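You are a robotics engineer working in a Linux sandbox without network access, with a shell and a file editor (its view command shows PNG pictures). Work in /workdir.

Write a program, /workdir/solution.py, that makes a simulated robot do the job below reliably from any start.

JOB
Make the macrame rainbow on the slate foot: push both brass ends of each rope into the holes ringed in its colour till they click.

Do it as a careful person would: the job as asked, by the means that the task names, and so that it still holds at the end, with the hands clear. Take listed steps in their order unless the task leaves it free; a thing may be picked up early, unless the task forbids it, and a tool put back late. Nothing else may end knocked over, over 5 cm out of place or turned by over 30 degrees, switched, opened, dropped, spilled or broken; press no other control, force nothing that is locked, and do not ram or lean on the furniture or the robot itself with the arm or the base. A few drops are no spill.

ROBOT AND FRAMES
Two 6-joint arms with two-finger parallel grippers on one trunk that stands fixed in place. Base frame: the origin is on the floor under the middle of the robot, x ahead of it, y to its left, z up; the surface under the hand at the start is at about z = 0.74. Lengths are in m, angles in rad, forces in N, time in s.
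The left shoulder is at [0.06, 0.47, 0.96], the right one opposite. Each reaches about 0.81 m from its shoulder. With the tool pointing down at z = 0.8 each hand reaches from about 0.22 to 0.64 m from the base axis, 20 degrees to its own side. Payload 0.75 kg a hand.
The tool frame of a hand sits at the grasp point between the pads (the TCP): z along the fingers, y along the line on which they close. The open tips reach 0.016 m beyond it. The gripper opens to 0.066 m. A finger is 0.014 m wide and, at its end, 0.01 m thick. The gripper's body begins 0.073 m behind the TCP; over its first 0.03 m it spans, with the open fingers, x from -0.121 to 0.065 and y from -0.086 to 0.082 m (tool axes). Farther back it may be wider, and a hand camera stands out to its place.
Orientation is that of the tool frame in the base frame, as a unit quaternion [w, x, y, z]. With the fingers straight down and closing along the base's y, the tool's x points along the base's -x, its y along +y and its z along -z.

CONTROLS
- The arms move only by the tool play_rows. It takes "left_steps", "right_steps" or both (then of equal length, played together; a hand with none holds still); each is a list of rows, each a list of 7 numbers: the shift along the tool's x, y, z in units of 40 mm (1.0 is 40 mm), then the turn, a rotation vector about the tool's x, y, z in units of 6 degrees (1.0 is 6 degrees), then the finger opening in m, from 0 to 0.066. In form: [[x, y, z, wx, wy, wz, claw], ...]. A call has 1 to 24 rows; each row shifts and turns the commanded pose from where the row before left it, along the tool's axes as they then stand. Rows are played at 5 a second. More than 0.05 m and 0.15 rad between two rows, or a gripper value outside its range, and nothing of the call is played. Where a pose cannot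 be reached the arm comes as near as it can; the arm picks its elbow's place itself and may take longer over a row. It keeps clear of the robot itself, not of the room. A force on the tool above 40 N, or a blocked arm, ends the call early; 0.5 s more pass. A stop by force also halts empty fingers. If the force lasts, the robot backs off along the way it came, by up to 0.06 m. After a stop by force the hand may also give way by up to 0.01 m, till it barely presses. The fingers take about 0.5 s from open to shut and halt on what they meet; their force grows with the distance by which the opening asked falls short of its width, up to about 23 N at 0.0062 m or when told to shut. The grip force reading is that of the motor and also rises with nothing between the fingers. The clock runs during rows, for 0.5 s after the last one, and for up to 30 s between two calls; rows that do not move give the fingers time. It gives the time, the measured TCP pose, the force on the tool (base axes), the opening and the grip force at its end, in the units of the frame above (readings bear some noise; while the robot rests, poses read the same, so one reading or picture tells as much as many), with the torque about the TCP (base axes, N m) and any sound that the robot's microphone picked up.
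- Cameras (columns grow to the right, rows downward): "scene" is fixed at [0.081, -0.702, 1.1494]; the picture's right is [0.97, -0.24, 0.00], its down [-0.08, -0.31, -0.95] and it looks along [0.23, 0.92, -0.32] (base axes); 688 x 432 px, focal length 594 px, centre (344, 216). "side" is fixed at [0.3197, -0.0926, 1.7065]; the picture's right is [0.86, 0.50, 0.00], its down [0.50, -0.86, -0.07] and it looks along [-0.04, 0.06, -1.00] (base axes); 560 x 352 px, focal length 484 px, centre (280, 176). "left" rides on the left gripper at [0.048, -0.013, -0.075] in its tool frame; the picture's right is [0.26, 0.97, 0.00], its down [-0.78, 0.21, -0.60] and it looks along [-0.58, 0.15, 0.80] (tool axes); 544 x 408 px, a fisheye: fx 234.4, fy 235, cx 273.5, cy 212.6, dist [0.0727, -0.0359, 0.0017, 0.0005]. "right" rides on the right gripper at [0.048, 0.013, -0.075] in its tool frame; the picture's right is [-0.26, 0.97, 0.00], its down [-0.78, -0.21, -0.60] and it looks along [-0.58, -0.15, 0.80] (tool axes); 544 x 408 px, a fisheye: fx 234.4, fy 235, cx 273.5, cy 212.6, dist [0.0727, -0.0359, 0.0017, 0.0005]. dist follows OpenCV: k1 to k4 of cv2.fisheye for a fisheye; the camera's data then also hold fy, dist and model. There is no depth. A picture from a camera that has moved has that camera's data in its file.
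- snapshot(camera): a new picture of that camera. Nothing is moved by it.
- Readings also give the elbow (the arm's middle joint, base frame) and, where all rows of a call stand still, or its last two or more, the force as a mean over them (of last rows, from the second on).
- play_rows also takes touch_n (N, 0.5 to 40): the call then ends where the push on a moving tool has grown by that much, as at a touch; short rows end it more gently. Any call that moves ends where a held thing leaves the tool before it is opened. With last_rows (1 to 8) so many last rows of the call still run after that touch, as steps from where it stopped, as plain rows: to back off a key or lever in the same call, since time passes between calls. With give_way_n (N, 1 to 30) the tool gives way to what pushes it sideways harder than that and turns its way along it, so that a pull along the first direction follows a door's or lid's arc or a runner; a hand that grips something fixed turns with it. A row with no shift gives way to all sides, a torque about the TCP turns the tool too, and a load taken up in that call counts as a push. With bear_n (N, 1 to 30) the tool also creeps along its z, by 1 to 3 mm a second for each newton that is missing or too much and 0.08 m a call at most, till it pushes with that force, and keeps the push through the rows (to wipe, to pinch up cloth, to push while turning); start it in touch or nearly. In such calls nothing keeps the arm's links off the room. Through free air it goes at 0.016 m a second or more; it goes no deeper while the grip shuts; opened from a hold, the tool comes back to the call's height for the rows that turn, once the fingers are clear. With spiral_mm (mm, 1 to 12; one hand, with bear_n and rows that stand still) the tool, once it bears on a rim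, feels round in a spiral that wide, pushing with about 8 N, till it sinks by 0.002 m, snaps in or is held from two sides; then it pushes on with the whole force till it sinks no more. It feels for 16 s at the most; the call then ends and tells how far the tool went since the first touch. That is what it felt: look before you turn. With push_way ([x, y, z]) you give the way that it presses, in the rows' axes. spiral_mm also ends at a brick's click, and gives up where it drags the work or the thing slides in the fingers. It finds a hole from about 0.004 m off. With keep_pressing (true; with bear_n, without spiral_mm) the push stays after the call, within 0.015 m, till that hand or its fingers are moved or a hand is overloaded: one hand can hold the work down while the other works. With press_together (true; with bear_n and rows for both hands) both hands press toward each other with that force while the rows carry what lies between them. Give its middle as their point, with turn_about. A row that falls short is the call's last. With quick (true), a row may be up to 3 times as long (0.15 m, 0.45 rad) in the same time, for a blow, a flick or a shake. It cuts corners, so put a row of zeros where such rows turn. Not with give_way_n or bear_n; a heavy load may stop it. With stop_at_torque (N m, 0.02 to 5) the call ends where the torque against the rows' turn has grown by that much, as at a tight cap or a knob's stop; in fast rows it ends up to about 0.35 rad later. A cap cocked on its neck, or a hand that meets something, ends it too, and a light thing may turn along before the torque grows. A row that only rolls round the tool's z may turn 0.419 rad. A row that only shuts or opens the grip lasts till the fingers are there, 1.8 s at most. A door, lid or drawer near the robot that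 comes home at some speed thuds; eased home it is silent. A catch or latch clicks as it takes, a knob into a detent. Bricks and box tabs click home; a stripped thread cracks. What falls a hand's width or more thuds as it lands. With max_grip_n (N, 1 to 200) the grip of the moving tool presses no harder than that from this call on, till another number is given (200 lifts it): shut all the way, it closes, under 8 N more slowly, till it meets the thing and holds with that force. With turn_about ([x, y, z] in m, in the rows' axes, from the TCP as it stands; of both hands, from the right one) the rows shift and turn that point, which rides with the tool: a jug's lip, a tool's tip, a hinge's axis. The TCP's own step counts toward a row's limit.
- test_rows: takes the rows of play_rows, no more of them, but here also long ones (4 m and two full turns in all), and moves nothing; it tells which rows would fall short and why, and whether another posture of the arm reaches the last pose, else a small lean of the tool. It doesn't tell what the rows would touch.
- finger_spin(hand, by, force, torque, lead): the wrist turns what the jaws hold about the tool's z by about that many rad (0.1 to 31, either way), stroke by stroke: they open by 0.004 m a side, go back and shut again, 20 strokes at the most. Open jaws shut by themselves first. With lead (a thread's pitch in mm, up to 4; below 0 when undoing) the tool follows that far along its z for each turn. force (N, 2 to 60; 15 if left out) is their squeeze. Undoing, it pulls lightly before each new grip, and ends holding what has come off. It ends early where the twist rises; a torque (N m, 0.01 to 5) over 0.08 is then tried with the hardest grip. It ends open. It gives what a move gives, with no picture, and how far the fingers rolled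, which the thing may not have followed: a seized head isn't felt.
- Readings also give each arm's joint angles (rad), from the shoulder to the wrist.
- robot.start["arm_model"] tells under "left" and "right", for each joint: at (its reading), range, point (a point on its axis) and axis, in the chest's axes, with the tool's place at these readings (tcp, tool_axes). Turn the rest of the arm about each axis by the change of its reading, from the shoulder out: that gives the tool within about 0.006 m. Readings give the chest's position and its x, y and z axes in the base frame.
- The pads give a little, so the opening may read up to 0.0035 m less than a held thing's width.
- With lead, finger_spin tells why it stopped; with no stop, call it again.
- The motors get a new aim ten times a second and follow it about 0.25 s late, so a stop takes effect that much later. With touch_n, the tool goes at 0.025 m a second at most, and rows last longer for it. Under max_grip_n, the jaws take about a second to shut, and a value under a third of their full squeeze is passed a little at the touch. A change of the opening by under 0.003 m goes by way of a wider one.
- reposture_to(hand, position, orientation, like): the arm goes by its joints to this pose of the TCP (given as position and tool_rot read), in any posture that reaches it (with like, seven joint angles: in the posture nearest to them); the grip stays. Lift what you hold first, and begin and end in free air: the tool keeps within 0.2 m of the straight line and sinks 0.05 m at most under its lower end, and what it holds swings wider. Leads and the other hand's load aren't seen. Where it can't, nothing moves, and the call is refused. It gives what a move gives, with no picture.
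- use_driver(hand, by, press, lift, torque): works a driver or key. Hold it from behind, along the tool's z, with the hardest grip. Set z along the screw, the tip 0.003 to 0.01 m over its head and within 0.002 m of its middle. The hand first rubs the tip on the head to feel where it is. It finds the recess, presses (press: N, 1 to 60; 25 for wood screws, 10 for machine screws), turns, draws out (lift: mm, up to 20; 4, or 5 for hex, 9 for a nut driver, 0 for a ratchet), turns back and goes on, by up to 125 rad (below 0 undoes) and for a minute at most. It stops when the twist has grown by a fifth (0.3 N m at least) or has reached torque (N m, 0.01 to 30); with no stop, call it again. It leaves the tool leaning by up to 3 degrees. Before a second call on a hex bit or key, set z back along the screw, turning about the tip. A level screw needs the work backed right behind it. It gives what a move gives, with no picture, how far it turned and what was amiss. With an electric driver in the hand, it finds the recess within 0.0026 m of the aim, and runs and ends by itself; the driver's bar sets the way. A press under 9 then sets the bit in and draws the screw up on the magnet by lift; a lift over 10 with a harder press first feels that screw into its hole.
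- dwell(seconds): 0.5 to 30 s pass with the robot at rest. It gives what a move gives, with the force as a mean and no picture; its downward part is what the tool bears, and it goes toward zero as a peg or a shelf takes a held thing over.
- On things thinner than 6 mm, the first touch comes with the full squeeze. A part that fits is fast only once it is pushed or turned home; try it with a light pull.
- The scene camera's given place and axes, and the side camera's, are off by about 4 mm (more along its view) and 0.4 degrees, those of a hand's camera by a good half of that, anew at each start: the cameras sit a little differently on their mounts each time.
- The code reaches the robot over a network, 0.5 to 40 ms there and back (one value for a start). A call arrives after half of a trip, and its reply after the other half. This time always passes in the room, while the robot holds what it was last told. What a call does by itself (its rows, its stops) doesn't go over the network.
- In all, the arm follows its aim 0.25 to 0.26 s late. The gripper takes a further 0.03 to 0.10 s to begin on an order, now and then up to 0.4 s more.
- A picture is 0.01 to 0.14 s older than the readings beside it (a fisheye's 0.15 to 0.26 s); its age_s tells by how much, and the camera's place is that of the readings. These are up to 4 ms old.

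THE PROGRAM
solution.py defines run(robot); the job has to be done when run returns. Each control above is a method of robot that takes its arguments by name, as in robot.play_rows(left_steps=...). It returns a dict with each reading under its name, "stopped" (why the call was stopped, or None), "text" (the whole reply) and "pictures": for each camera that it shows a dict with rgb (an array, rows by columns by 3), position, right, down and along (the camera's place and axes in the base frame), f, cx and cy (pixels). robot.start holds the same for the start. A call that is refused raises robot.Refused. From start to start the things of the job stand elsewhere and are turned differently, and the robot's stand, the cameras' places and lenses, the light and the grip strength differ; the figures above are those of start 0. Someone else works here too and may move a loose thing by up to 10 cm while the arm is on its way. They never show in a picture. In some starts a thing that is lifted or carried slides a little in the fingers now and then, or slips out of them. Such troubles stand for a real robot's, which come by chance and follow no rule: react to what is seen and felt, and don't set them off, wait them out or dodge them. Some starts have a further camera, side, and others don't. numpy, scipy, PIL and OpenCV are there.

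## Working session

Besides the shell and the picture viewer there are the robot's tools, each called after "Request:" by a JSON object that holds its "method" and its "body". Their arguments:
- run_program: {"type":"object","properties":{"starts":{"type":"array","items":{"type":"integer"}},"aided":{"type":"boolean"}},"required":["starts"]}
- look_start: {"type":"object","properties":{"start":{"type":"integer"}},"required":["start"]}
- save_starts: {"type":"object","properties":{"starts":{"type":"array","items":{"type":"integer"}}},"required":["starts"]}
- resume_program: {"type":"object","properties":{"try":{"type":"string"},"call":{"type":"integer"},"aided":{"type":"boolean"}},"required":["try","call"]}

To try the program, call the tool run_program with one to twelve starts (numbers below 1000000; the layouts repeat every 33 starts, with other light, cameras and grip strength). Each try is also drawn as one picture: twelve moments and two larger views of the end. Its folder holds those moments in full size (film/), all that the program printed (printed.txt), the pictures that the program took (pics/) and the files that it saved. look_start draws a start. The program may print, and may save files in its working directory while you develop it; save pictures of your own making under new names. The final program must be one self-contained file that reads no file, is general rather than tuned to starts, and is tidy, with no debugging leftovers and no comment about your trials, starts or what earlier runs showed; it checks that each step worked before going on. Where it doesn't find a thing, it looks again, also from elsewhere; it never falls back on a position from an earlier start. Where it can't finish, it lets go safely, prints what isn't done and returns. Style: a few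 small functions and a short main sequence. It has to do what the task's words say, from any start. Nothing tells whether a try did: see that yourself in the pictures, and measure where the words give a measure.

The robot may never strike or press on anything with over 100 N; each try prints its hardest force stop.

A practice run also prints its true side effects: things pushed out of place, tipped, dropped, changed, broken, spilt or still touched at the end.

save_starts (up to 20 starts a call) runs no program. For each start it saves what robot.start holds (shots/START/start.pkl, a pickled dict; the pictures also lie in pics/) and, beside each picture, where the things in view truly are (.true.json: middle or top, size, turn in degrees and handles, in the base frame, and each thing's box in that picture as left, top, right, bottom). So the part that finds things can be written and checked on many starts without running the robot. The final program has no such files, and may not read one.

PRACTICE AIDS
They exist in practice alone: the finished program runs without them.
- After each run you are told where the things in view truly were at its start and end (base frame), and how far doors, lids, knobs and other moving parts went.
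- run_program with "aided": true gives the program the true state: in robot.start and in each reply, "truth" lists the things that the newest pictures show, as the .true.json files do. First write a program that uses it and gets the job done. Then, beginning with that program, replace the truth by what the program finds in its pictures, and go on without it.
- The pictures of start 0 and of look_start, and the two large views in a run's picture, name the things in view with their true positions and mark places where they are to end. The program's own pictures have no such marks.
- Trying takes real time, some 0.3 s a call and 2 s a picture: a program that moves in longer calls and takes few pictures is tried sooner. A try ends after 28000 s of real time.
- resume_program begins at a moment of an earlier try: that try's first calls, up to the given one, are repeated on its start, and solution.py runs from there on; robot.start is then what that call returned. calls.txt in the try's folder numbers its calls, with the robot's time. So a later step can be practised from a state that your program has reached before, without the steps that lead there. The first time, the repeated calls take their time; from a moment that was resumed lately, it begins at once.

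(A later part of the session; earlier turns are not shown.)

View /workdir/view/a.png

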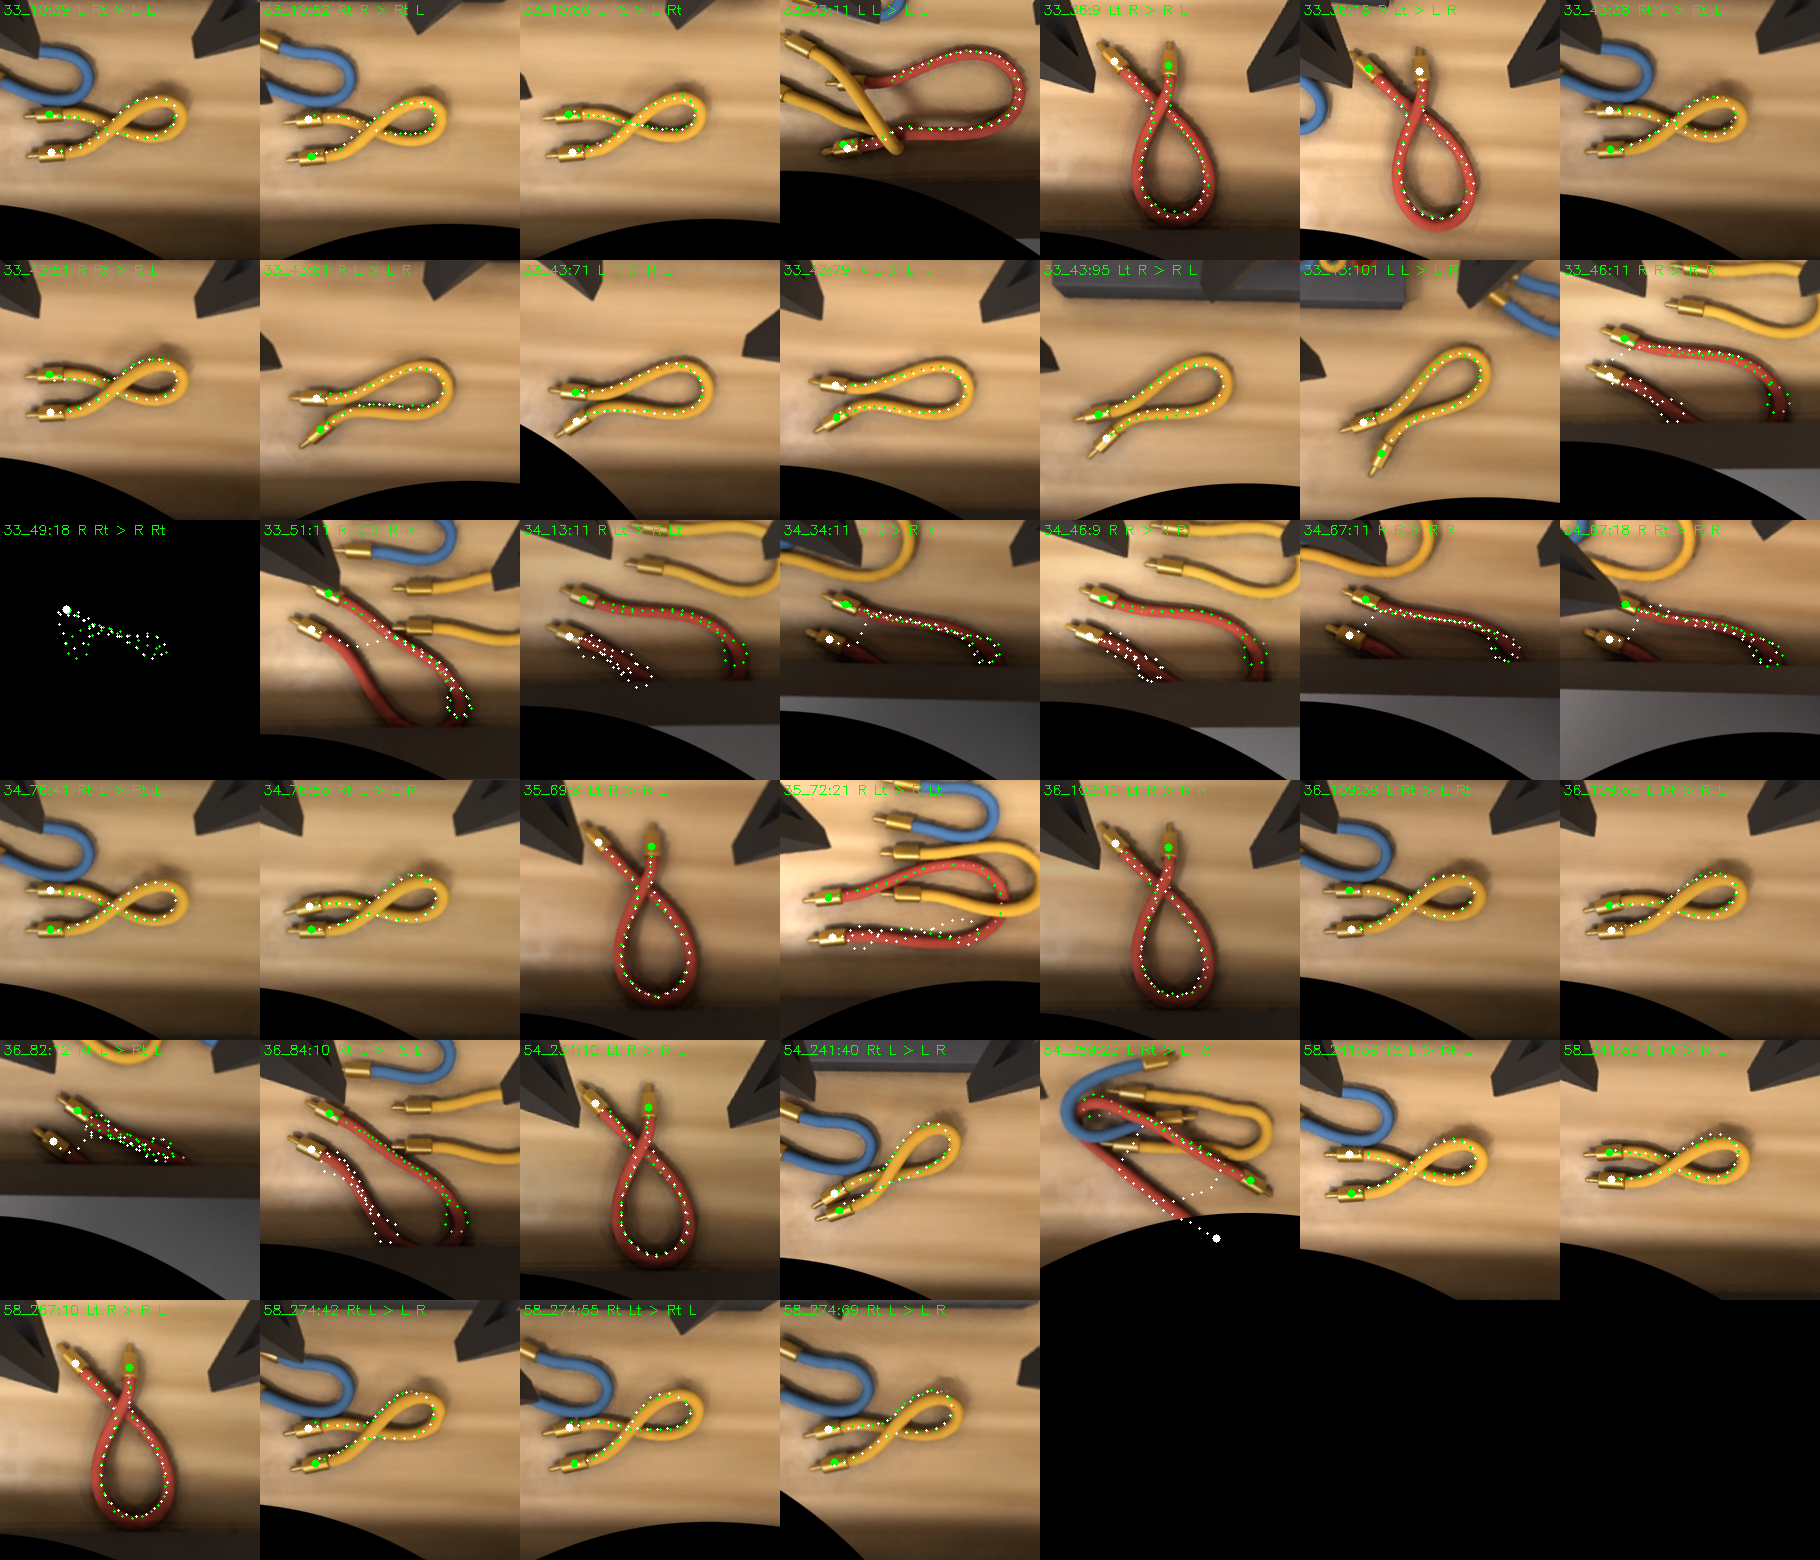

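```bash
cd /workdir; ls; wc -l src/*.py; diff src/p3.py src_bak_058/p3.py; diff src/p4.py src_bak_058/p4.py; cat mk.sh
```

```text
__pycache__
dev
final_037.py
jam.sh
jam2.sh
jam3.sh
mk.sh
pics
rs.sh
runs
shots
solution.py
src
src_bak_024
src_bak_028
src_bak_029
src_bak_030
src_bak_031
src_bak_032
src_bak_033
src_bak_035
src_bak_036
src_bak_053
src_bak_058
start0
tools
view
  387 src/p1.py
  178 src/p2.py
  432 src/p3.py
  599 src/p4.py
 1596 total
81,82c81,82
< def follow_rope(plug, ends, cells):
<     """The likeliest of many paths along a lying rope, from this plug to the other end if that was seen."""
---
> def follow_rope(plug, cells):
>     """The likeliest of many paths along a lying rope from this plug on, in steps of a centimetre."""
93,96c93
<     for end in ends:
<         if np.linalg.norm(end.centre - plug.centre) > 0.001:
<             costs += np.minimum(np.linalg.norm(paths[:, -1] - end.centre[:2], axis=1) / 0.01, 3) ** 2
<     return paths[costs.argmin()]
---
>     return paths[0]
104,105c101,102
< def bends_left(path, cells):
<     """Whether a lying rope bends to the left along this path.
---
> def bends_left(plug, cells):
>     """Whether a lying rope bends to the left from this plug on.
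108a106
>     path = follow_rope(plug, cells)
117,118c115,117
< def crosses_on_top(views, colour, path):
<     """Whether a rope's first leg lies over its second. At a crossing the shading runs along the upper one."""
---
> def crosses_on_top(views, plug, cells):
>     """Whether this plug's leg lies over the rope's other leg. At a crossing the shading runs along the upper one."""
>     path = follow_rope(plug, cells)
129c128
<         roughness += abs(ahead - behind) @ view.shows(colour, patch)
---
>         roughness += abs(ahead - behind) @ view.shows(plug.colour, patch)
#!/bin/bash
# usage: mk.sh True|False [extra python line]
cd /workdir; (cat src/p?.py; echo; echo "AIDED=$1"; cat dev/dbg.py; echo "$2") > solution.py; python -m py_compile solution.py && echo built
```

```bash
cd /workdir; cat src/p4.py
```

```text
# ---------------------------------------------------------------- planning

HELD_OPENING, RELEASE_OPENING, APPROACH = 0.015, 0.019, 0.06
MOST_FAILURES, MOST_REGRIPS = 14, 5
# Ways to set the jaws: opening and offset, then the cost of a rope under either finger and of the way itself.
# A finger that hugs the ferrule slides down into the groove beside it and wedges a neighbour aside.
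JAWS = {(0.029, 0): ((300, 300), 0), (0.02, 0): ((120, 120), 0.25),
        (0.021, 0.0035): ((50, 300), 0.2), (0.021, -0.0035): ((300, 50), 0.2)}
SLANTED_JAWS = {(0.038, 0): ((300, 300), 0.4)}
Grasp = collections.namedtuple("Grasp", "cost plug tool opening wrist")


def ideal_hold(angle):
    """A plug in the tool frame, gripped behind the ferrule's middle, its pin at an angle to the fingers."""
    axis = np.array([np.sin(angle), 0, np.cos(angle)])
    return Plug(np.array([0.002, 0, 0.01]) + 0.0025 * axis, axis)


def holding(plug, sideways, held):
    """The tool pose that puts the held plug in another's place, the fingers closing along `sideways`."""
    return plug.frame(sideways) @ np.linalg.inv(held.frame(Y))


def drawn_back(tool, distance=APPROACH):
    return tool @ pose(-distance * Z)


def over_hole(hole, heading, held, height):
    return holding(Plug(hole + (height + PIN_TIP) * Z, -Z), turn(Z * heading) @ Y, held)


def headings(arm, hole, held):
    """The directions from which the hand can put the held plug in a hole, the best first."""
    options = []
    for off_square in np.radians(np.arange(-40, 41, 4)):
        heading = arm.calibration.x[-1] + off_square
        tools = [over_hole(hole, heading, held, height) for height in (-0.014, 0.02)]
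        if arm.choose_wrist(tools):
            gap = arm.room.clearance(tools, HELD_OPENING)
            stretch = np.linalg.norm(to_world(tools[0], -HAND * Z) - SHOULDER)
            if gap > 0.0005:
                options.append((abs(off_square) + 200 * max(0.004 - gap, 0) + 30 * max(stretch - 0.575, 0), heading))
    return [heading for _, heading in sorted(options)]


def grasps(arm, plug, ropes, angles, slant=0):
    """Ways to grip a plug, the best first: deep, with room for the hand, and with no rope under the fingers.

    With a slant the jaws do not stand square to the plug; they turn it as they shut.
    """
    cells = np.vstack([*ropes.values(), np.zeros(3)])
    others = cKDTree(cells[plug.distance(cells, 0.03) > 0.0115])
    plug = Plug(plug.centre, turn(Z * slant) @ plug.axis, plug.colour, plug.score)
    across = plug.frame(unit(np.cross(plug.axis, (0.1, 0.2, 1))))[:3, :3]
    options = []
    for (opening, aside), (fear, toll) in (SLANTED_JAWS if slant else JAWS).items():
        fingers, fear = np.array([finger_points(opening, side) for side in (-1, 1)]), np.array(fear)
        for angle, roll in np.radians(grid(angles, np.arange(0, 360, 5))):
            tool = holding(plug, across @ (np.cos(roll), np.sin(roll), 0), ideal_hold(angle)) @ pose(aside * Y)
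            shallow = max(TABLE + 0.0005 - to_world(tool, fingers)[..., 2].min(), 0) / max(-tool[2, 2], 0.15)
            way_in = [drawn_back(tool, shallow + back) for back in (0, 0.015, 0.035, APPROACH)]
            if tool[2, 2] > -0.15 or shallow > 0.0045 or not (wrist := arm.choose_wrist(way_in)):
                continue
            tips, body = (np.concatenate([to_world(t, points) for t in way_in], -2) for points in (fingers, HAND_BODY))
            gap = min(arm.room.gaps(np.vstack(tips))[1].min(), np.min(arm.room.gaps(body)) - 0.006)
            if gap > 0.001:
                on_tips, on_body = (np.maximum(0.005 - others.query(points, distance_upper_bound=0.01)[0], 0)
                                    for points in (tips, body))
                cost = (300 * shallow + 8 * (shallow > 0) * tool[2, 1] ** 2 + 150 * max(0.008 - gap, 0)
                        + fear @ (on_tips.max(1) + on_tips.sum(1) / 50) + 60 * on_body.max()
                        + 80 * max(-arm.room.from_arches(body, 2), 0)
                        + np.radians(max(angles)) - angle + toll + 1.5 * arm.room.repetition(way_in[0]))
                options.append(Grasp(cost, plug, way_in[0], opening, wrist))
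    return sorted(options, key=lambda grasp: grasp.cost)


def leash_path(arm, start, end, held, rise):
    """Joint angles between two postures that lead the held plug on a level line and turn it little, or None."""
    path = [start, *joint_stops(start, end, 0.3)]
    places = np.linspace(*(to_world(arm.calibration.hand(q), held.centre) for q in (start, end)), len(path))
    places[:, 2] = places[:, 2].max() + rise
    path = [arm.calibration.bring(q, held.centre, place) for q, place in zip(path, places)]
    if any(q is None for q in path):
        return None
    tools = [arm.calibration.hand(q) for q in path]
    turns = [np.linalg.norm(twist_between(*pair)[3:]) for pair in [(tools[0], tools[-1]), *zip(tools, tools[1:])]]
    return path if sum(turns[1:]) < turns[0] + 0.7 and arm.room.clearance(tools, HELD_OPENING) > 0.002 else None


def plan_leash(arm, start, held):
    """For a plug whose rope is already fast: the way to its hole and the heading there, or None."""
    hole = arm.room.hole(held.colour, -min(arm.room.seated[held.colour]))
    for heading in headings(arm, hole, held)[:5]:
        tools = [over_hole(hole, heading, held, height) for height in (0.012, -0.014)]
        ends = [arm.calibration.joints_for(tools[0], wrist) for wrist in (1, -1) if arm.choose_wrist(tools, [wrist])]
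        for end in sorted(ends, key=lambda q: np.abs(q - start).max()):
            for rise in (0.008, 0.025, 0.05):
                if (path := leash_path(arm, start, end, held, rise)) is not None:
                    return path, heading
    return None


def plan_grasp(arm, plugs, ropes):
    """The best grasp of any of these plugs, or None; a second end must also get to its hole."""
    options = [grasp for plug in plugs for grasp in grasps(arm, plug, ropes, (46, 54, 62))[:20]]
    for grasp in sorted(options, key=lambda grasp: grasp.cost - 3 * grasp.plug.score):
        if not arm.room.seated[grasp.plug.colour]:
            return grasp
        held = grasp.plug.seen_from(grasp.tool)
        held.centre[1] = 0
        for wrist in (grasp.wrist, -grasp.wrist):
            if (arm.choose_wrist([drawn_back(grasp.tool), grasp.tool], [wrist])
                    and plan_leash(arm, arm.calibration.joints_for(grasp.tool, wrist), held)):
                return grasp._replace(wrist=wrist)
    return None


def first_that_drags(arm, options, shift, lift=0):
    """The first of these grasps from which the hand can rise and make this shift, and the poses it then passes."""
    for grasp in options:
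        way = [shifted(grasp.tool, step) for step in ((shift[2] + lift) * Z, shift + lift * Z, shift)]
        passed = [grasp.tool, *np.linspace(way[0], way[1], 8), way[2]]
        wrist = arm.choose_wrist([drawn_back(grasp.tool), *passed, drawn_back(way[2])])
        if wrist and arm.room.clearance(passed[1:], grasp.opening) > 0.004:
            return grasp._replace(wrist=wrist), way if lift else way[:2]
    return None


def plan_rehang(arm, plugs, ropes):
    """Where to grip a rope that is fast at one end, and how to shift its other end to the front of the foot."""
    for plug in plugs:
        pieces = [Plug(plug.centre - back * plug.axis, plug.axis) for back in (0, 0.03, 0.045)]
        options = [grasp for piece in pieces for grasp in grasps(arm, piece, ropes, (30, 50, 70, 90, 110))[:8]]
        shift = to_world(arm.calibration.foot(), -(0.03 + HOLE_OFFSET[plug.colour] / 2) * X) - plug.centre
        shift[2] = max(FOOT_TOP - plug.tip()[2], 0) + 0.008
        if drag := first_that_drags(arm, sorted(options, key=lambda grasp: grasp.cost), shift):
            return drag
    return None


def rope_pieces(cells, plugs):
    """The ends and short pieces of a rope on the table, each facing both ways, in the form of plugs."""
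    lines = [(plug.centre[:2], plug.axis[:2]) for plug in plugs]
    for near in sorted(cKDTree(cells).query_ball_point(cells, 0.015), key=len, reverse=True):
        centre = cells[near, :2].mean(0)
        if len(near) > 20 and all(np.linalg.norm(centre - other) > 0.025 for other, _ in lines):
            lines.append((centre, np.linalg.svd(cells[near, :2] - centre)[2][0]))
    return [Plug(np.r_[centre, TABLE + FERRULE_RADIUS], np.r_[way * axis, 0])
            for centre, axis in lines for way in (1, -1)]


def plan_drag(arm, colour, plugs, ropes, lift=0):
    """Where to grip a lying rope and how to shift it into the open, lifted so far on the way; or None.

    The shift goes partly sideways and the grip leads it, which draws the two ends apart.
    A rope that reaches under the platform is drawn well out, or it would slide off the table's edge there.
    """
    lying = arm.room.lying_part(ropes[colour])
    whole = np.vstack([lying[::10], *((plug.centre, plug.tip()) for plug in plugs)])
    if len(whole) < 2:
        return None
    sideways = np.r_[np.linalg.svd(whole[:, :2] - whole[:, :2].mean(0), full_matrices=False)[2][1], 0]
    cells = np.vstack(list(ropes.values()))
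    others = cKDTree(np.vstack([cells[cKDTree(whole).query(cells)[0] > 0.018], np.zeros(3)]))
    outward = 0.15 if whole[:, 0].min() < PLATFORM[0] + PLATFORM_HALF[0] + 0.025 else -1

    def crowding(shift):
        way = [whole + share * shift for share in (0, 0.25, 0.5, 0.75, 1)]
        gaps = [arm.room.gaps(points)[1].min() for points in way]
        apart = np.array([others.query(points)[0] for points in way])
        outside = np.maximum((0.3, -0.42) - way[-1].min(0)[:2], 0) + np.maximum(way[-1].max(0)[:2] - (0.44, 0.08), 0)
        return (0.15 * np.linalg.norm(shift) + outside.sum() + max(0.04 - abs(shift @ sideways), 0)
                + max(0.05 - gaps[-1], 0) + 10 * max(min(gaps[0], 0.02) - min(gaps), 0)
                + 3 * max(0.04 - apart[-1].min(), 0) + np.mean(apart[1:] < 0.015) + 2 * max(outward - shift[0], 0))

    shifts = grid(np.arange(-0.2, 0.21, 0.02), np.arange(-0.32, 0.3, 0.02), [0])
    pieces = rope_pieces(lying[lying[:, 2] < TABLE + 0.013], plugs)
    options = [grasp for piece in pieces for slant in (0, -0.55, 0.55)
               for grasp in grasps(arm, piece, ropes, (60, 75, 90), slant)[:2]]
    shortest = np.clip(0.04 * len(arm.room.tried), 0.045, 0.22)  # where short shifts did not help, go farther
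    for shift in sorted(shifts[np.linalg.norm(shifts, axis=1) > shortest], key=crowding)[:200]:
        lead = 4 * unit(shift) + 10 * sideways * np.sign(shift @ sideways)
        options.sort(key=lambda grasp: grasp.cost - grasp.plug.centre @ lead)
        if drag := first_that_drags(arm, options, shift + 0.008 * Z, lift):
            return drag
    return None


# ---------------------------------------------------------------- the steps

# Ways to look at a rope: the hand's heading and tilt in degrees, and the camera's distance.
LYING_SIGHTS = ((60, 20, 0.24), (0, -18, 0.24), (70, -25, 0.24))
STANDING_SIGHTS = ((40, 40, 0.24), (0, 0, 0.3), (-15, 40, 0.24), (10, 60, 0.22))


def survey_foot(arm):
    """Find the foot and the card beside it."""
    views = []
    for x, y, heading, tilt in ((0.48, -0.08, 0, 12), (0.48, -0.2, 10, 25), (0.5, 0.05, 30, 30), (0.4, -0.1, 0, 0)):
        views += arm.views_of((x, y, TABLE), [(heading, tilt, 0.33)])
        if arm.calibration.foot_known():
            beside = to_world(arm.calibration.foot(), 0.18 * Y - 0.03 * X)
            arm.room.card = find_card(views + arm.views_of(beside, [(0, 42, 0.32), (20, 20, 0.3), (90, 20, 0.3)]))
            return
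    raise Trouble("the foot was not found")


def survey_rope(arm, colour, attempt):
    """Views that show where a rope's loose ends are, roughly, and that place; it varies with the attempt."""
    if arm.room.seated[colour]:
        front, along = ((1, 0.3), (0.4, -1), (0.4, 1.2))[attempt % 3]
        side = min(arm.room.seated[colour])
        return [], to_world(arm.calibration.foot(), HOLE_OFFSET[colour] * (along * side * Y - front * X))
    x = (0.28, 0.33, 0.25)[attempt % 3]
    views = [view for y in (-0.05, -0.2, -0.35) for view in arm.views_of((x, y, TABLE), [(0, 0, 0.38)])]
    lying = arm.room.lying_part(find_ropes(views)[colour])
    return views, lying.mean(0) if len(lying) else to_world(arm.calibration.foot(), -0.03 * X)


def loose_ends(room, views, colour):
    plugs = [plug for plug in find_plugs(views, colour, 0.3 if room.seated[colour] else 0.5)
             if np.all(room.gaps(np.array([plug.centre, plug.tip()]))[1] > (0.003, -0.004))]
    return [plug for plug in plugs if plug.score > plugs[0].score - 0.15][:2 - len(room.seated[colour])]


def find_ends(arm, colour, attempt):
    """A rope's loose ends and the views that show them; doubtful ones are looked at from closer by."""
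    views, target = survey_rope(arm, colour, attempt)
    sights = np.array(STANDING_SIGHTS if arm.room.seated[colour] else LYING_SIGHTS) + ((0, 25, -20)[attempt % 3], 0, 0)
    views += arm.views_of(target, sights)
    if not views:
        raise Trouble("the rope cannot be looked at")
    plugs = loose_ends(arm.room, views, colour)
    if plugs and plugs[0].score < 0.75:
        views += arm.views_of(np.mean([plug.centre for plug in plugs], 0), sights[-2:] + (20, 0, -0.05))
        plugs = loose_ends(arm.room, views, colour)
    return plugs, views


def close_on(arm, tool, opening, plug=None):
    """Move in along the fingers, which may just meet the table, and shut them. A plug is sighted on the way."""
    arm.opening = opening
    arm.settle(drawn_back(tool, 0.022), 0.0015)
    if plug:
        tool = shifted(tool, sidestep(arm.look(), plug, tool[:3, 1]))
        arm.settle(drawn_back(tool, 0.022), 0.001)
    with contextlib.suppress(Trouble):  # it may stop a little short
        arm.glide(tool, 0.006)
    arm.relax()
    if np.linalg.norm(arm.tool[:3, 3] - tool[:3, 3]) > 0.007:
        raise Trouble("something is in the fingers' way")
    arm.grip(0)
    if not (0.0125 < arm.width < 0.0165 if plug else 0.006 < arm.width):
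        raise Trouble("the fingers closed on nothing, or on the wrong thing")


def drag_clear(arm, grasp, way):
    """Grip a rope, lead it through these poses of the hand and let go."""
    arm.room.tried.append(grasp.tool)
    arm.swing(drawn_back(grasp.tool), grasp.wrist)
    close_on(arm, grasp.tool, grasp.opening)
    for tool in way:
        arm.glide(tool, 0.01)
    let_go(arm)


def pick_up(arm, grasp, views, fussy):
    """Look at the plug once more from close by and grip it. Returns it in the tool frame."""
    arm.room.tried.append(grasp.tool)
    arm.swing(drawn_back(grasp.tool), grasp.wrist)
    close = arm.look()
    plug = refine_plug(views + [close], grasp.plug, 0.002)
    if score_plug([close], plug) < 0.45 or np.linalg.norm(plug.centre - grasp.plug.centre) > 0.008:
        if fussy:
            raise Trouble("the plug is hidden, or not where it was seen")
        plug = grasp.plug
    tool = holding(plug, grasp.tool[:3, 1], grasp.plug.seen_from(grasp.tool))
    tool[2, 3] += max(TABLE + 0.0005 - to_world(tool, hand_points(grasp.opening))[:, 2].min(), 0)
    close_on(arm, tool, grasp.opening, plug)
    held = check_hold(arm, plug.seen_from(arm.tool))
    if fussy and held.centre[2] > FINGER_TIP + 0.001:
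        raise Trouble("the grip is too shallow")
    return held


def check_hold(arm, held):
    """Look, and measure the plug between the fingers anew."""
    view = arm.look()
    if arm.width < 0.0125:
        raise Trouble("the plug slipped out of the fingers")
    seen = measure_held(view, arm.calibration.seat(), held)
    if seen.score < 0.4:
        slid = measure_held(view, arm.calibration.seat(), held, (-0.02, -0.015, -0.01, 0.009))
        seen = slid if slid.score > 0.5 else seen
    return seen


def plan_landing(arm, hole, heading, held, side):
    """How to let a hanging rope down in front of its hole: the joint angles from above down to there."""
    offset, axes, options = HOLE_OFFSET[held.colour], arm.calibration.foot()[:3, :3], []
    for share, aside, wrist in grid([1, 0.8, 0.6, 0.4], np.arange(0, 0.1, 0.02), [1, -1]):
        front = hole - axes @ (share * (0.05 + offset), side * aside, 0)
        down = [over_hole(front, heading, held, height) for height in np.linspace(0.04 + 2 * offset, 0.02, 5)]
        way_in = strides(down[-1], over_hole(hole, heading, held, 0.008), 0.02)
        path = [arm.calibration.joints_for(tool, wrist) for tool in down]
        if all(q is not None for q in path) and arm.choose_wrist([down[-1], way_in[-1]], [wrist]):
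            tight = max(0.008 - arm.room.clearance([*down, *way_in[:-1]], HELD_OPENING), 0)
            travel = np.abs(np.diff([arm.q, *path], axis=0)).max(1) @ (0.3, 1, 1, 1, 1)
            options.append((30 * tight + 0.15 * (1 - share) + aside + 0.01 * travel, path))
    return min(options, key=lambda option: option[0])[1] if options else None


def carry_first(arm, held, side):
    """Bring a plug upright to its hole, low from the front, so that the other end trails in front of the foot."""
    for heading in headings(arm, arm.room.hole(held.colour, side), held):
        if path := plan_landing(arm, arm.room.hole(held.colour, side), heading, held, side):
            break
    else:
        raise Trouble("the hole is out of reach")
    arm.swing(arm.calibration.hand(path[0]), np.sign(path[0][4]), least_height=arm.tool[2, 3])
    arm.follow(path[1:])
    held = check_hold(arm, held)
    hole = arm.room.hole(held.colour, side)
    front = (to_world(arm.tool, held.tip()) - hole) * (1, 1, 0)
    for share in (0.7, 0):
        arm.glide(over_hole(hole + share * front, heading, held, 0.008), 0.012)
    return heading


def carry_second(arm, held):
    plan = plan_leash(arm, arm.q, held)
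    if plan is None:
        raise Trouble("no way to the hole")
    arm.follow(plan[0])
    return plan[1]


def pin_depth(arm, held):
    return FOOT_TOP - to_world(arm.tool, held.tip())[2]


def enter_hole(arm, held, side, heading, probe):
    """Hover over the hole, a little beyond or short of it by `probe`, and lower the pin gently."""
    for look in range(5):
        goal = over_hole(arm.room.hole(held.colour, side) + probe * turn(Z * heading) @ X, heading, held, 0.003)
        miss = to_world(arm.tool, held.tip()) - to_world(goal, held.tip())
        if look == 4 or np.linalg.norm(miss * (1, 1, 0.4)) < 0.0012:
            break
        arm.settle(goal)
        held = steadied(held, check_hold(arm, held))
    for depth in (0.003, 0.006, 0.009, 0.009):
        arm.glide(shifted(goal, -depth * Z), 0.003)
    return held


def steadied(held, seen):
    """The mean of two measurements of the held plug, unless it has slid between them."""
    if abs((seen.tip() - held.tip()) @ X) > 0.002:
        return seen
    return Plug((held.centre + seen.centre) / 2, held.axis + seen.axis, held.colour, seen.score)


def press(arm, held):
    """Push the pin down ever harder till it clicks.

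    The wrist yields outwards, which would tip the plug and wedge it, so the push leans back against that drift.
    """
    start, outward = arm.tool, np.cross(held.axis, Y)
    for force in (4, 8, 12, 15, 18, 21, 24):
        drift = (to_local(start, to_world(arm.tool, held.centre)) - held.centre) @ outward
        way = unit(held.axis - np.clip(0.2 + drift / 0.006, -0.2, 0.6) * outward)
        reply = arm.robot.play_rows(right_steps=[[0] * 7] * 4, bear_n=force, give_way_n=1, push_way=way.tolist(),
                                    turn_about=held.tip().tolist())
        if arm.read(reply)["stopped"] or arm.clicked or arm.width < 0.0125:
            break
    arm.calibration.doubt_foot(0.002)


def resists_pull(arm):
    arm.relax()
    pulled = shifted(arm.tool, 0.007 * Z)
    arm.glide(pulled, 0.004)
    short = pulled[2, 3] - arm.tool[2, 3]
    arm.relax()
    return short > 0.0035


def latches(arm, held):
    """Press a plug that stands in its hole. Returns whether it clicked and then bore a light pull."""
    press(arm, held)
    if arm.width < 0.0125 and not arm.clicked:
        raise Trouble("the plug slipped out of the fingers")
    return arm.clicked and resists_pull(arm)


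def leave_standing(arm):
    """Let go of a plug that sticks in its hole short of the click, to take a fresh hold of it later."""
    arm.relax()
    let_go(arm)
    raise Trouble("the pin sticks in its hole")


def withdraw(arm, held):
    """Lift the pin clear of the foot, pulling too lightly to lift the foot with it. Returns the plug as held."""
    arm.relax()
    asked = arm.tool[2, 3]
    while pin_depth(arm, held) > -0.004:
        if asked - arm.tool[2, 3] > 0.011:
            leave_standing(arm)
        arm.glide(shifted(arm.tool, 0.005 * Z), 0.003)
        asked += 0.005
    held = check_hold(arm, held)
    arm.clicked = False
    return held


def leave_seated(arm, colour, side):
    arm.room.mark_seated(colour, side)
    let_go(arm)


def push_home(arm, held, side, heading):
    """Put the pin in its hole and press it home; where it misses or sticks, try a little to either side."""
    presses = 0
    for probe in (-0.0017, -0.0037, 0.0005, -0.0025, -0.006, 0.003):
        home = over_hole(arm.room.hole(held.colour, side), heading, held, -0.014)
        if arm.room.clearance([home], HELD_OPENING) < -0.001:
            raise Trouble("the plug has slid too far between the fingers")
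        arm.room.unsure = (held.colour, side)
        held = enter_hole(arm, held, side, heading, probe)
        if pin_depth(arm, held) > 0.003:
            if latches(arm, held):
                return leave_seated(arm, held.colour, side)
            if (presses := presses + 1) == 2:
                leave_standing(arm)
        held = withdraw(arm, held)
    raise Trouble("the pin did not go home")


def press_again(arm, colour, side):
    """Take a fresh hold of a plug that stands in its hole, each time from another side; press it or set it in anew."""
    plug, held = Plug(arm.room.hole(colour, side) + (FERRULE_HALF + 0.003) * Z, -Z, colour), ideal_hold(np.radians(54))
    held.colour = colour
    for heading in np.roll(headings(arm, arm.room.hole(colour, side), held), -3 * (arm.room.regrips - 1)):
        tool = holding(plug, turn(Z * heading) @ Y, held)
        if wrist := arm.choose_wrist([drawn_back(tool), tool]):
            arm.swing(drawn_back(tool), wrist)
            arm.look()
            tool[:2, 3] += (arm.room.hole(colour, side) - plug.centre)[:2]
            close_on(arm, tool, 0.023)
            if latches(arm, held):
                return leave_seated(arm, colour, side)
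            return push_home(arm, withdraw(arm, held), side, heading)
    raise Trouble("the hole is out of reach")


def let_go(arm):
    """Open a little, back away, and open wide. Where there is no room behind, the hand goes more upwards."""
    arm.grip(min(max(RELEASE_OPENING, arm.width + 0.004, arm.opening), WIDE_OPEN))
    arm.glide(drawn_back(arm.tool, 0.035), 0.008)
    retreats = [shifted(drawn_back(arm.tool, back), (0.07 - back) * Z) for back in (0.05, 0.025, 0)]
    arm.glide(max(retreats, key=lambda tool: min(arm.room.clearance([tool], arm.opening), 0.01)))
    arm.grip(WIDE_OPEN)


def set_down(arm):
    """Lower what the hand holds to the table, clear of the foot."""
    points = np.vstack([hand_points(RELEASE_OPENING), ideal_hold(np.radians(54)).tip()])
    for back in np.arange(0, 0.15, 0.02):
        above_table = shifted(arm.tool, -back * arm.calibration.foot()[:3, 0])
        drop = arm.room.gaps(to_world(above_table, points))[0].min() - 0.008
        if drop < 0.01 or all(arm.room.gaps(to_world(above_table, points) - share * drop * Z)[1].min() > 0.008
                              for share in (0, 0.5, 1)):
            break
    if drop >= 0.01:
        for tool in (shifted(arm.tool, 0.015 * Z), shifted(above_table, 0.015 * Z), shifted(above_table, -drop * Z)):
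            arm.glide(tool, 0.01)


def recover(arm):
    """After a step went wrong: take the load off the hand, put down what it holds and let go."""
    for step in (Arm.relax, set_down, let_go, let_go):
        if arm.opening < WIDE_OPEN and (step is not set_down or arm.opening < 0.006 < arm.width and not arm.clicked):
            with contextlib.suppress(Trouble, arm.robot.Refused):
                step(arm)


def rope_in_the_way(room, colour, plugs, views, ropes):
    """Another loose rope that lies across this loose one, or against one of these plugs; or None."""
    lying = room.lying_part(ropes[colour])
    for other in (c for c, sides in room.seated.items() if c != colour and not sides):
        if not room.seated[colour] and len(lying) and lies_across(views, colour, other, lying):
            return other
        for plug in plugs:
            distances = plug.distance(room.on_open_table(ropes[other], 0.05))
            if np.sum((distances > 0.012) & (distances < 0.03)) > 25:
                return other
    return None


def choose_grasp(arm, colour, attempt):
    """A grasp of a loose end, with the views and the ropes; if that is hard to get at, a rope is shifted first.

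    A rope that crosses itself untwists if the end of its lower leg goes in first.
    """
    fast = bool(arm.room.seated[colour])
    for good_enough in (3, np.inf) if fast else (1.2, 2, np.inf):
        ends, views = find_ends(arm, colour, attempt)
        ropes = find_ropes(views)
        plugs = [end for end in ends if fast or attempt > 4 or not crosses_on_top(views, end, ropes[colour])] or ends
        grasp, drag = plan_grasp(arm, plugs, ropes), None
        to_free = plugs if len(plugs) < len(ends) or fast and arm.room.tried else []
        if good_enough < np.inf and (other := rope_in_the_way(arm.room, colour, to_free, views, ropes)):
            its_plugs, its_views = find_ends(arm, other, attempt)
            drag = plan_drag(arm, other, its_plugs, find_ropes(its_views), lift=0 if fast else 0.08)
        if not drag and (grasp.cost if grasp else 99) > good_enough:
            drag = plan_rehang(arm, plugs, ropes) if fast else plan_drag(arm, colour, plugs, ropes)
        if not drag:
            break
        drag_clear(arm, *drag)
    if grasp is None:
        raise Trouble("no loose end can be gripped")
    return grasp, views, ropes


def plug_one_end(arm, colour, attempt):
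    arm.clicked, arm.room.regrips = False, 0
    grasp, views, ropes = choose_grasp(arm, colour, attempt)
    held = pick_up(arm, grasp, views, fussy=attempt % 3 < 2)
    if arm.room.seated[colour]:
        side, heading = -min(arm.room.seated[colour]), carry_second(arm, held)
    else:
        arm.glide(shifted(arm.tool, 0.04 * Z), 0.01)
        held = check_hold(arm, held)
        side = -1 if bends_left(grasp.plug, ropes[colour]) else 1  # the rope must arch towards its other hole
        arm.rise(1.0)
        heading = carry_first(arm, held, side)
    push_home(arm, check_hold(arm, held), side, heading)


def ropes_rising(arm):
    """Look at the foot. Returns the holes, as colour and side, from which their own rope rises."""
    views = arm.views_of(arm.calibration.foot()[:3, 3], [(20, 45, 0.26), (-10, 45, 0.26)])
    if not views:
        raise Trouble("the foot cannot be looked at")
    stub = grid([0], [-0.003, 0, 0.003], [0.031, 0.035, 0.039])
    return {(colour, side) for colour in HOLE_OFFSET for side in (-1, 1)
            if max(view.shows(colour, arm.room.hole(colour, side) + stub).mean() for view in views) > 0.3}


def inspect(arm):
    """Press home an end that was left standing in its hole, and strike off one that has left a finished arch."""
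    room, rising = arm.room, ropes_rising(arm)
    if room.unsure in rising and room.regrips < MOST_REGRIPS:
        room.regrips += 1
        press_again(arm, *room.unsure)
    elif room.unsure in rising:
        room.mark_seated(*room.unsure, clicked=arm.clicked)
    room.unsure = None
    for colour, sides in room.seated.items():
        if len(sides) == 2 and (missing := {side for side in sides if (colour, side) not in rising}):
            sides -= missing
            raise Trouble(f"an end of the {colour} rope has come out")


def next_job(room, failures):
    """The outermost rope that still has an end to plug in, with the number of its ends seated; or None."""
    jobs = [(colour, len(sides)) for colour, sides in room.seated.items() if len(sides) < 2]
    return next((job for job in jobs if failures[job] < MOST_FAILURES), None)


def run(robot):
    park_left_hand(robot)
    arm = Arm(robot)
    arm.look()
    home, failures = arm.tool, collections.Counter()
    while job := next_job(arm.room, failures):
        try:
            if arm.room.card is None:
                survey_foot(arm)
            if arm.room.unsure:
                inspect(arm)
            if job == next_job(arm.room, failures):
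                plug_one_end(arm, job[0], failures[job])
            if len(arm.room.seated[job[0]]) == 2:
                inspect(arm)
        except (Trouble, robot.Refused) as trouble:
            print(f"{job[0]} rope: {trouble}")
            failures[job] += 1
            recover(arm)
    with contextlib.suppress(Trouble, robot.Refused):
        arm.swing(home, 1)
    for colour, sides in arm.room.seated.items():
        if len(sides) < 2:
            print(f"Not done: {2 - len(sides)} end(s) of the {colour} rope are not plugged in.")
    for colour, _ in arm.room.unclicked:
        print(f"Not done: an end of the {colour} rope stands in its hole but has not clicked.")
```

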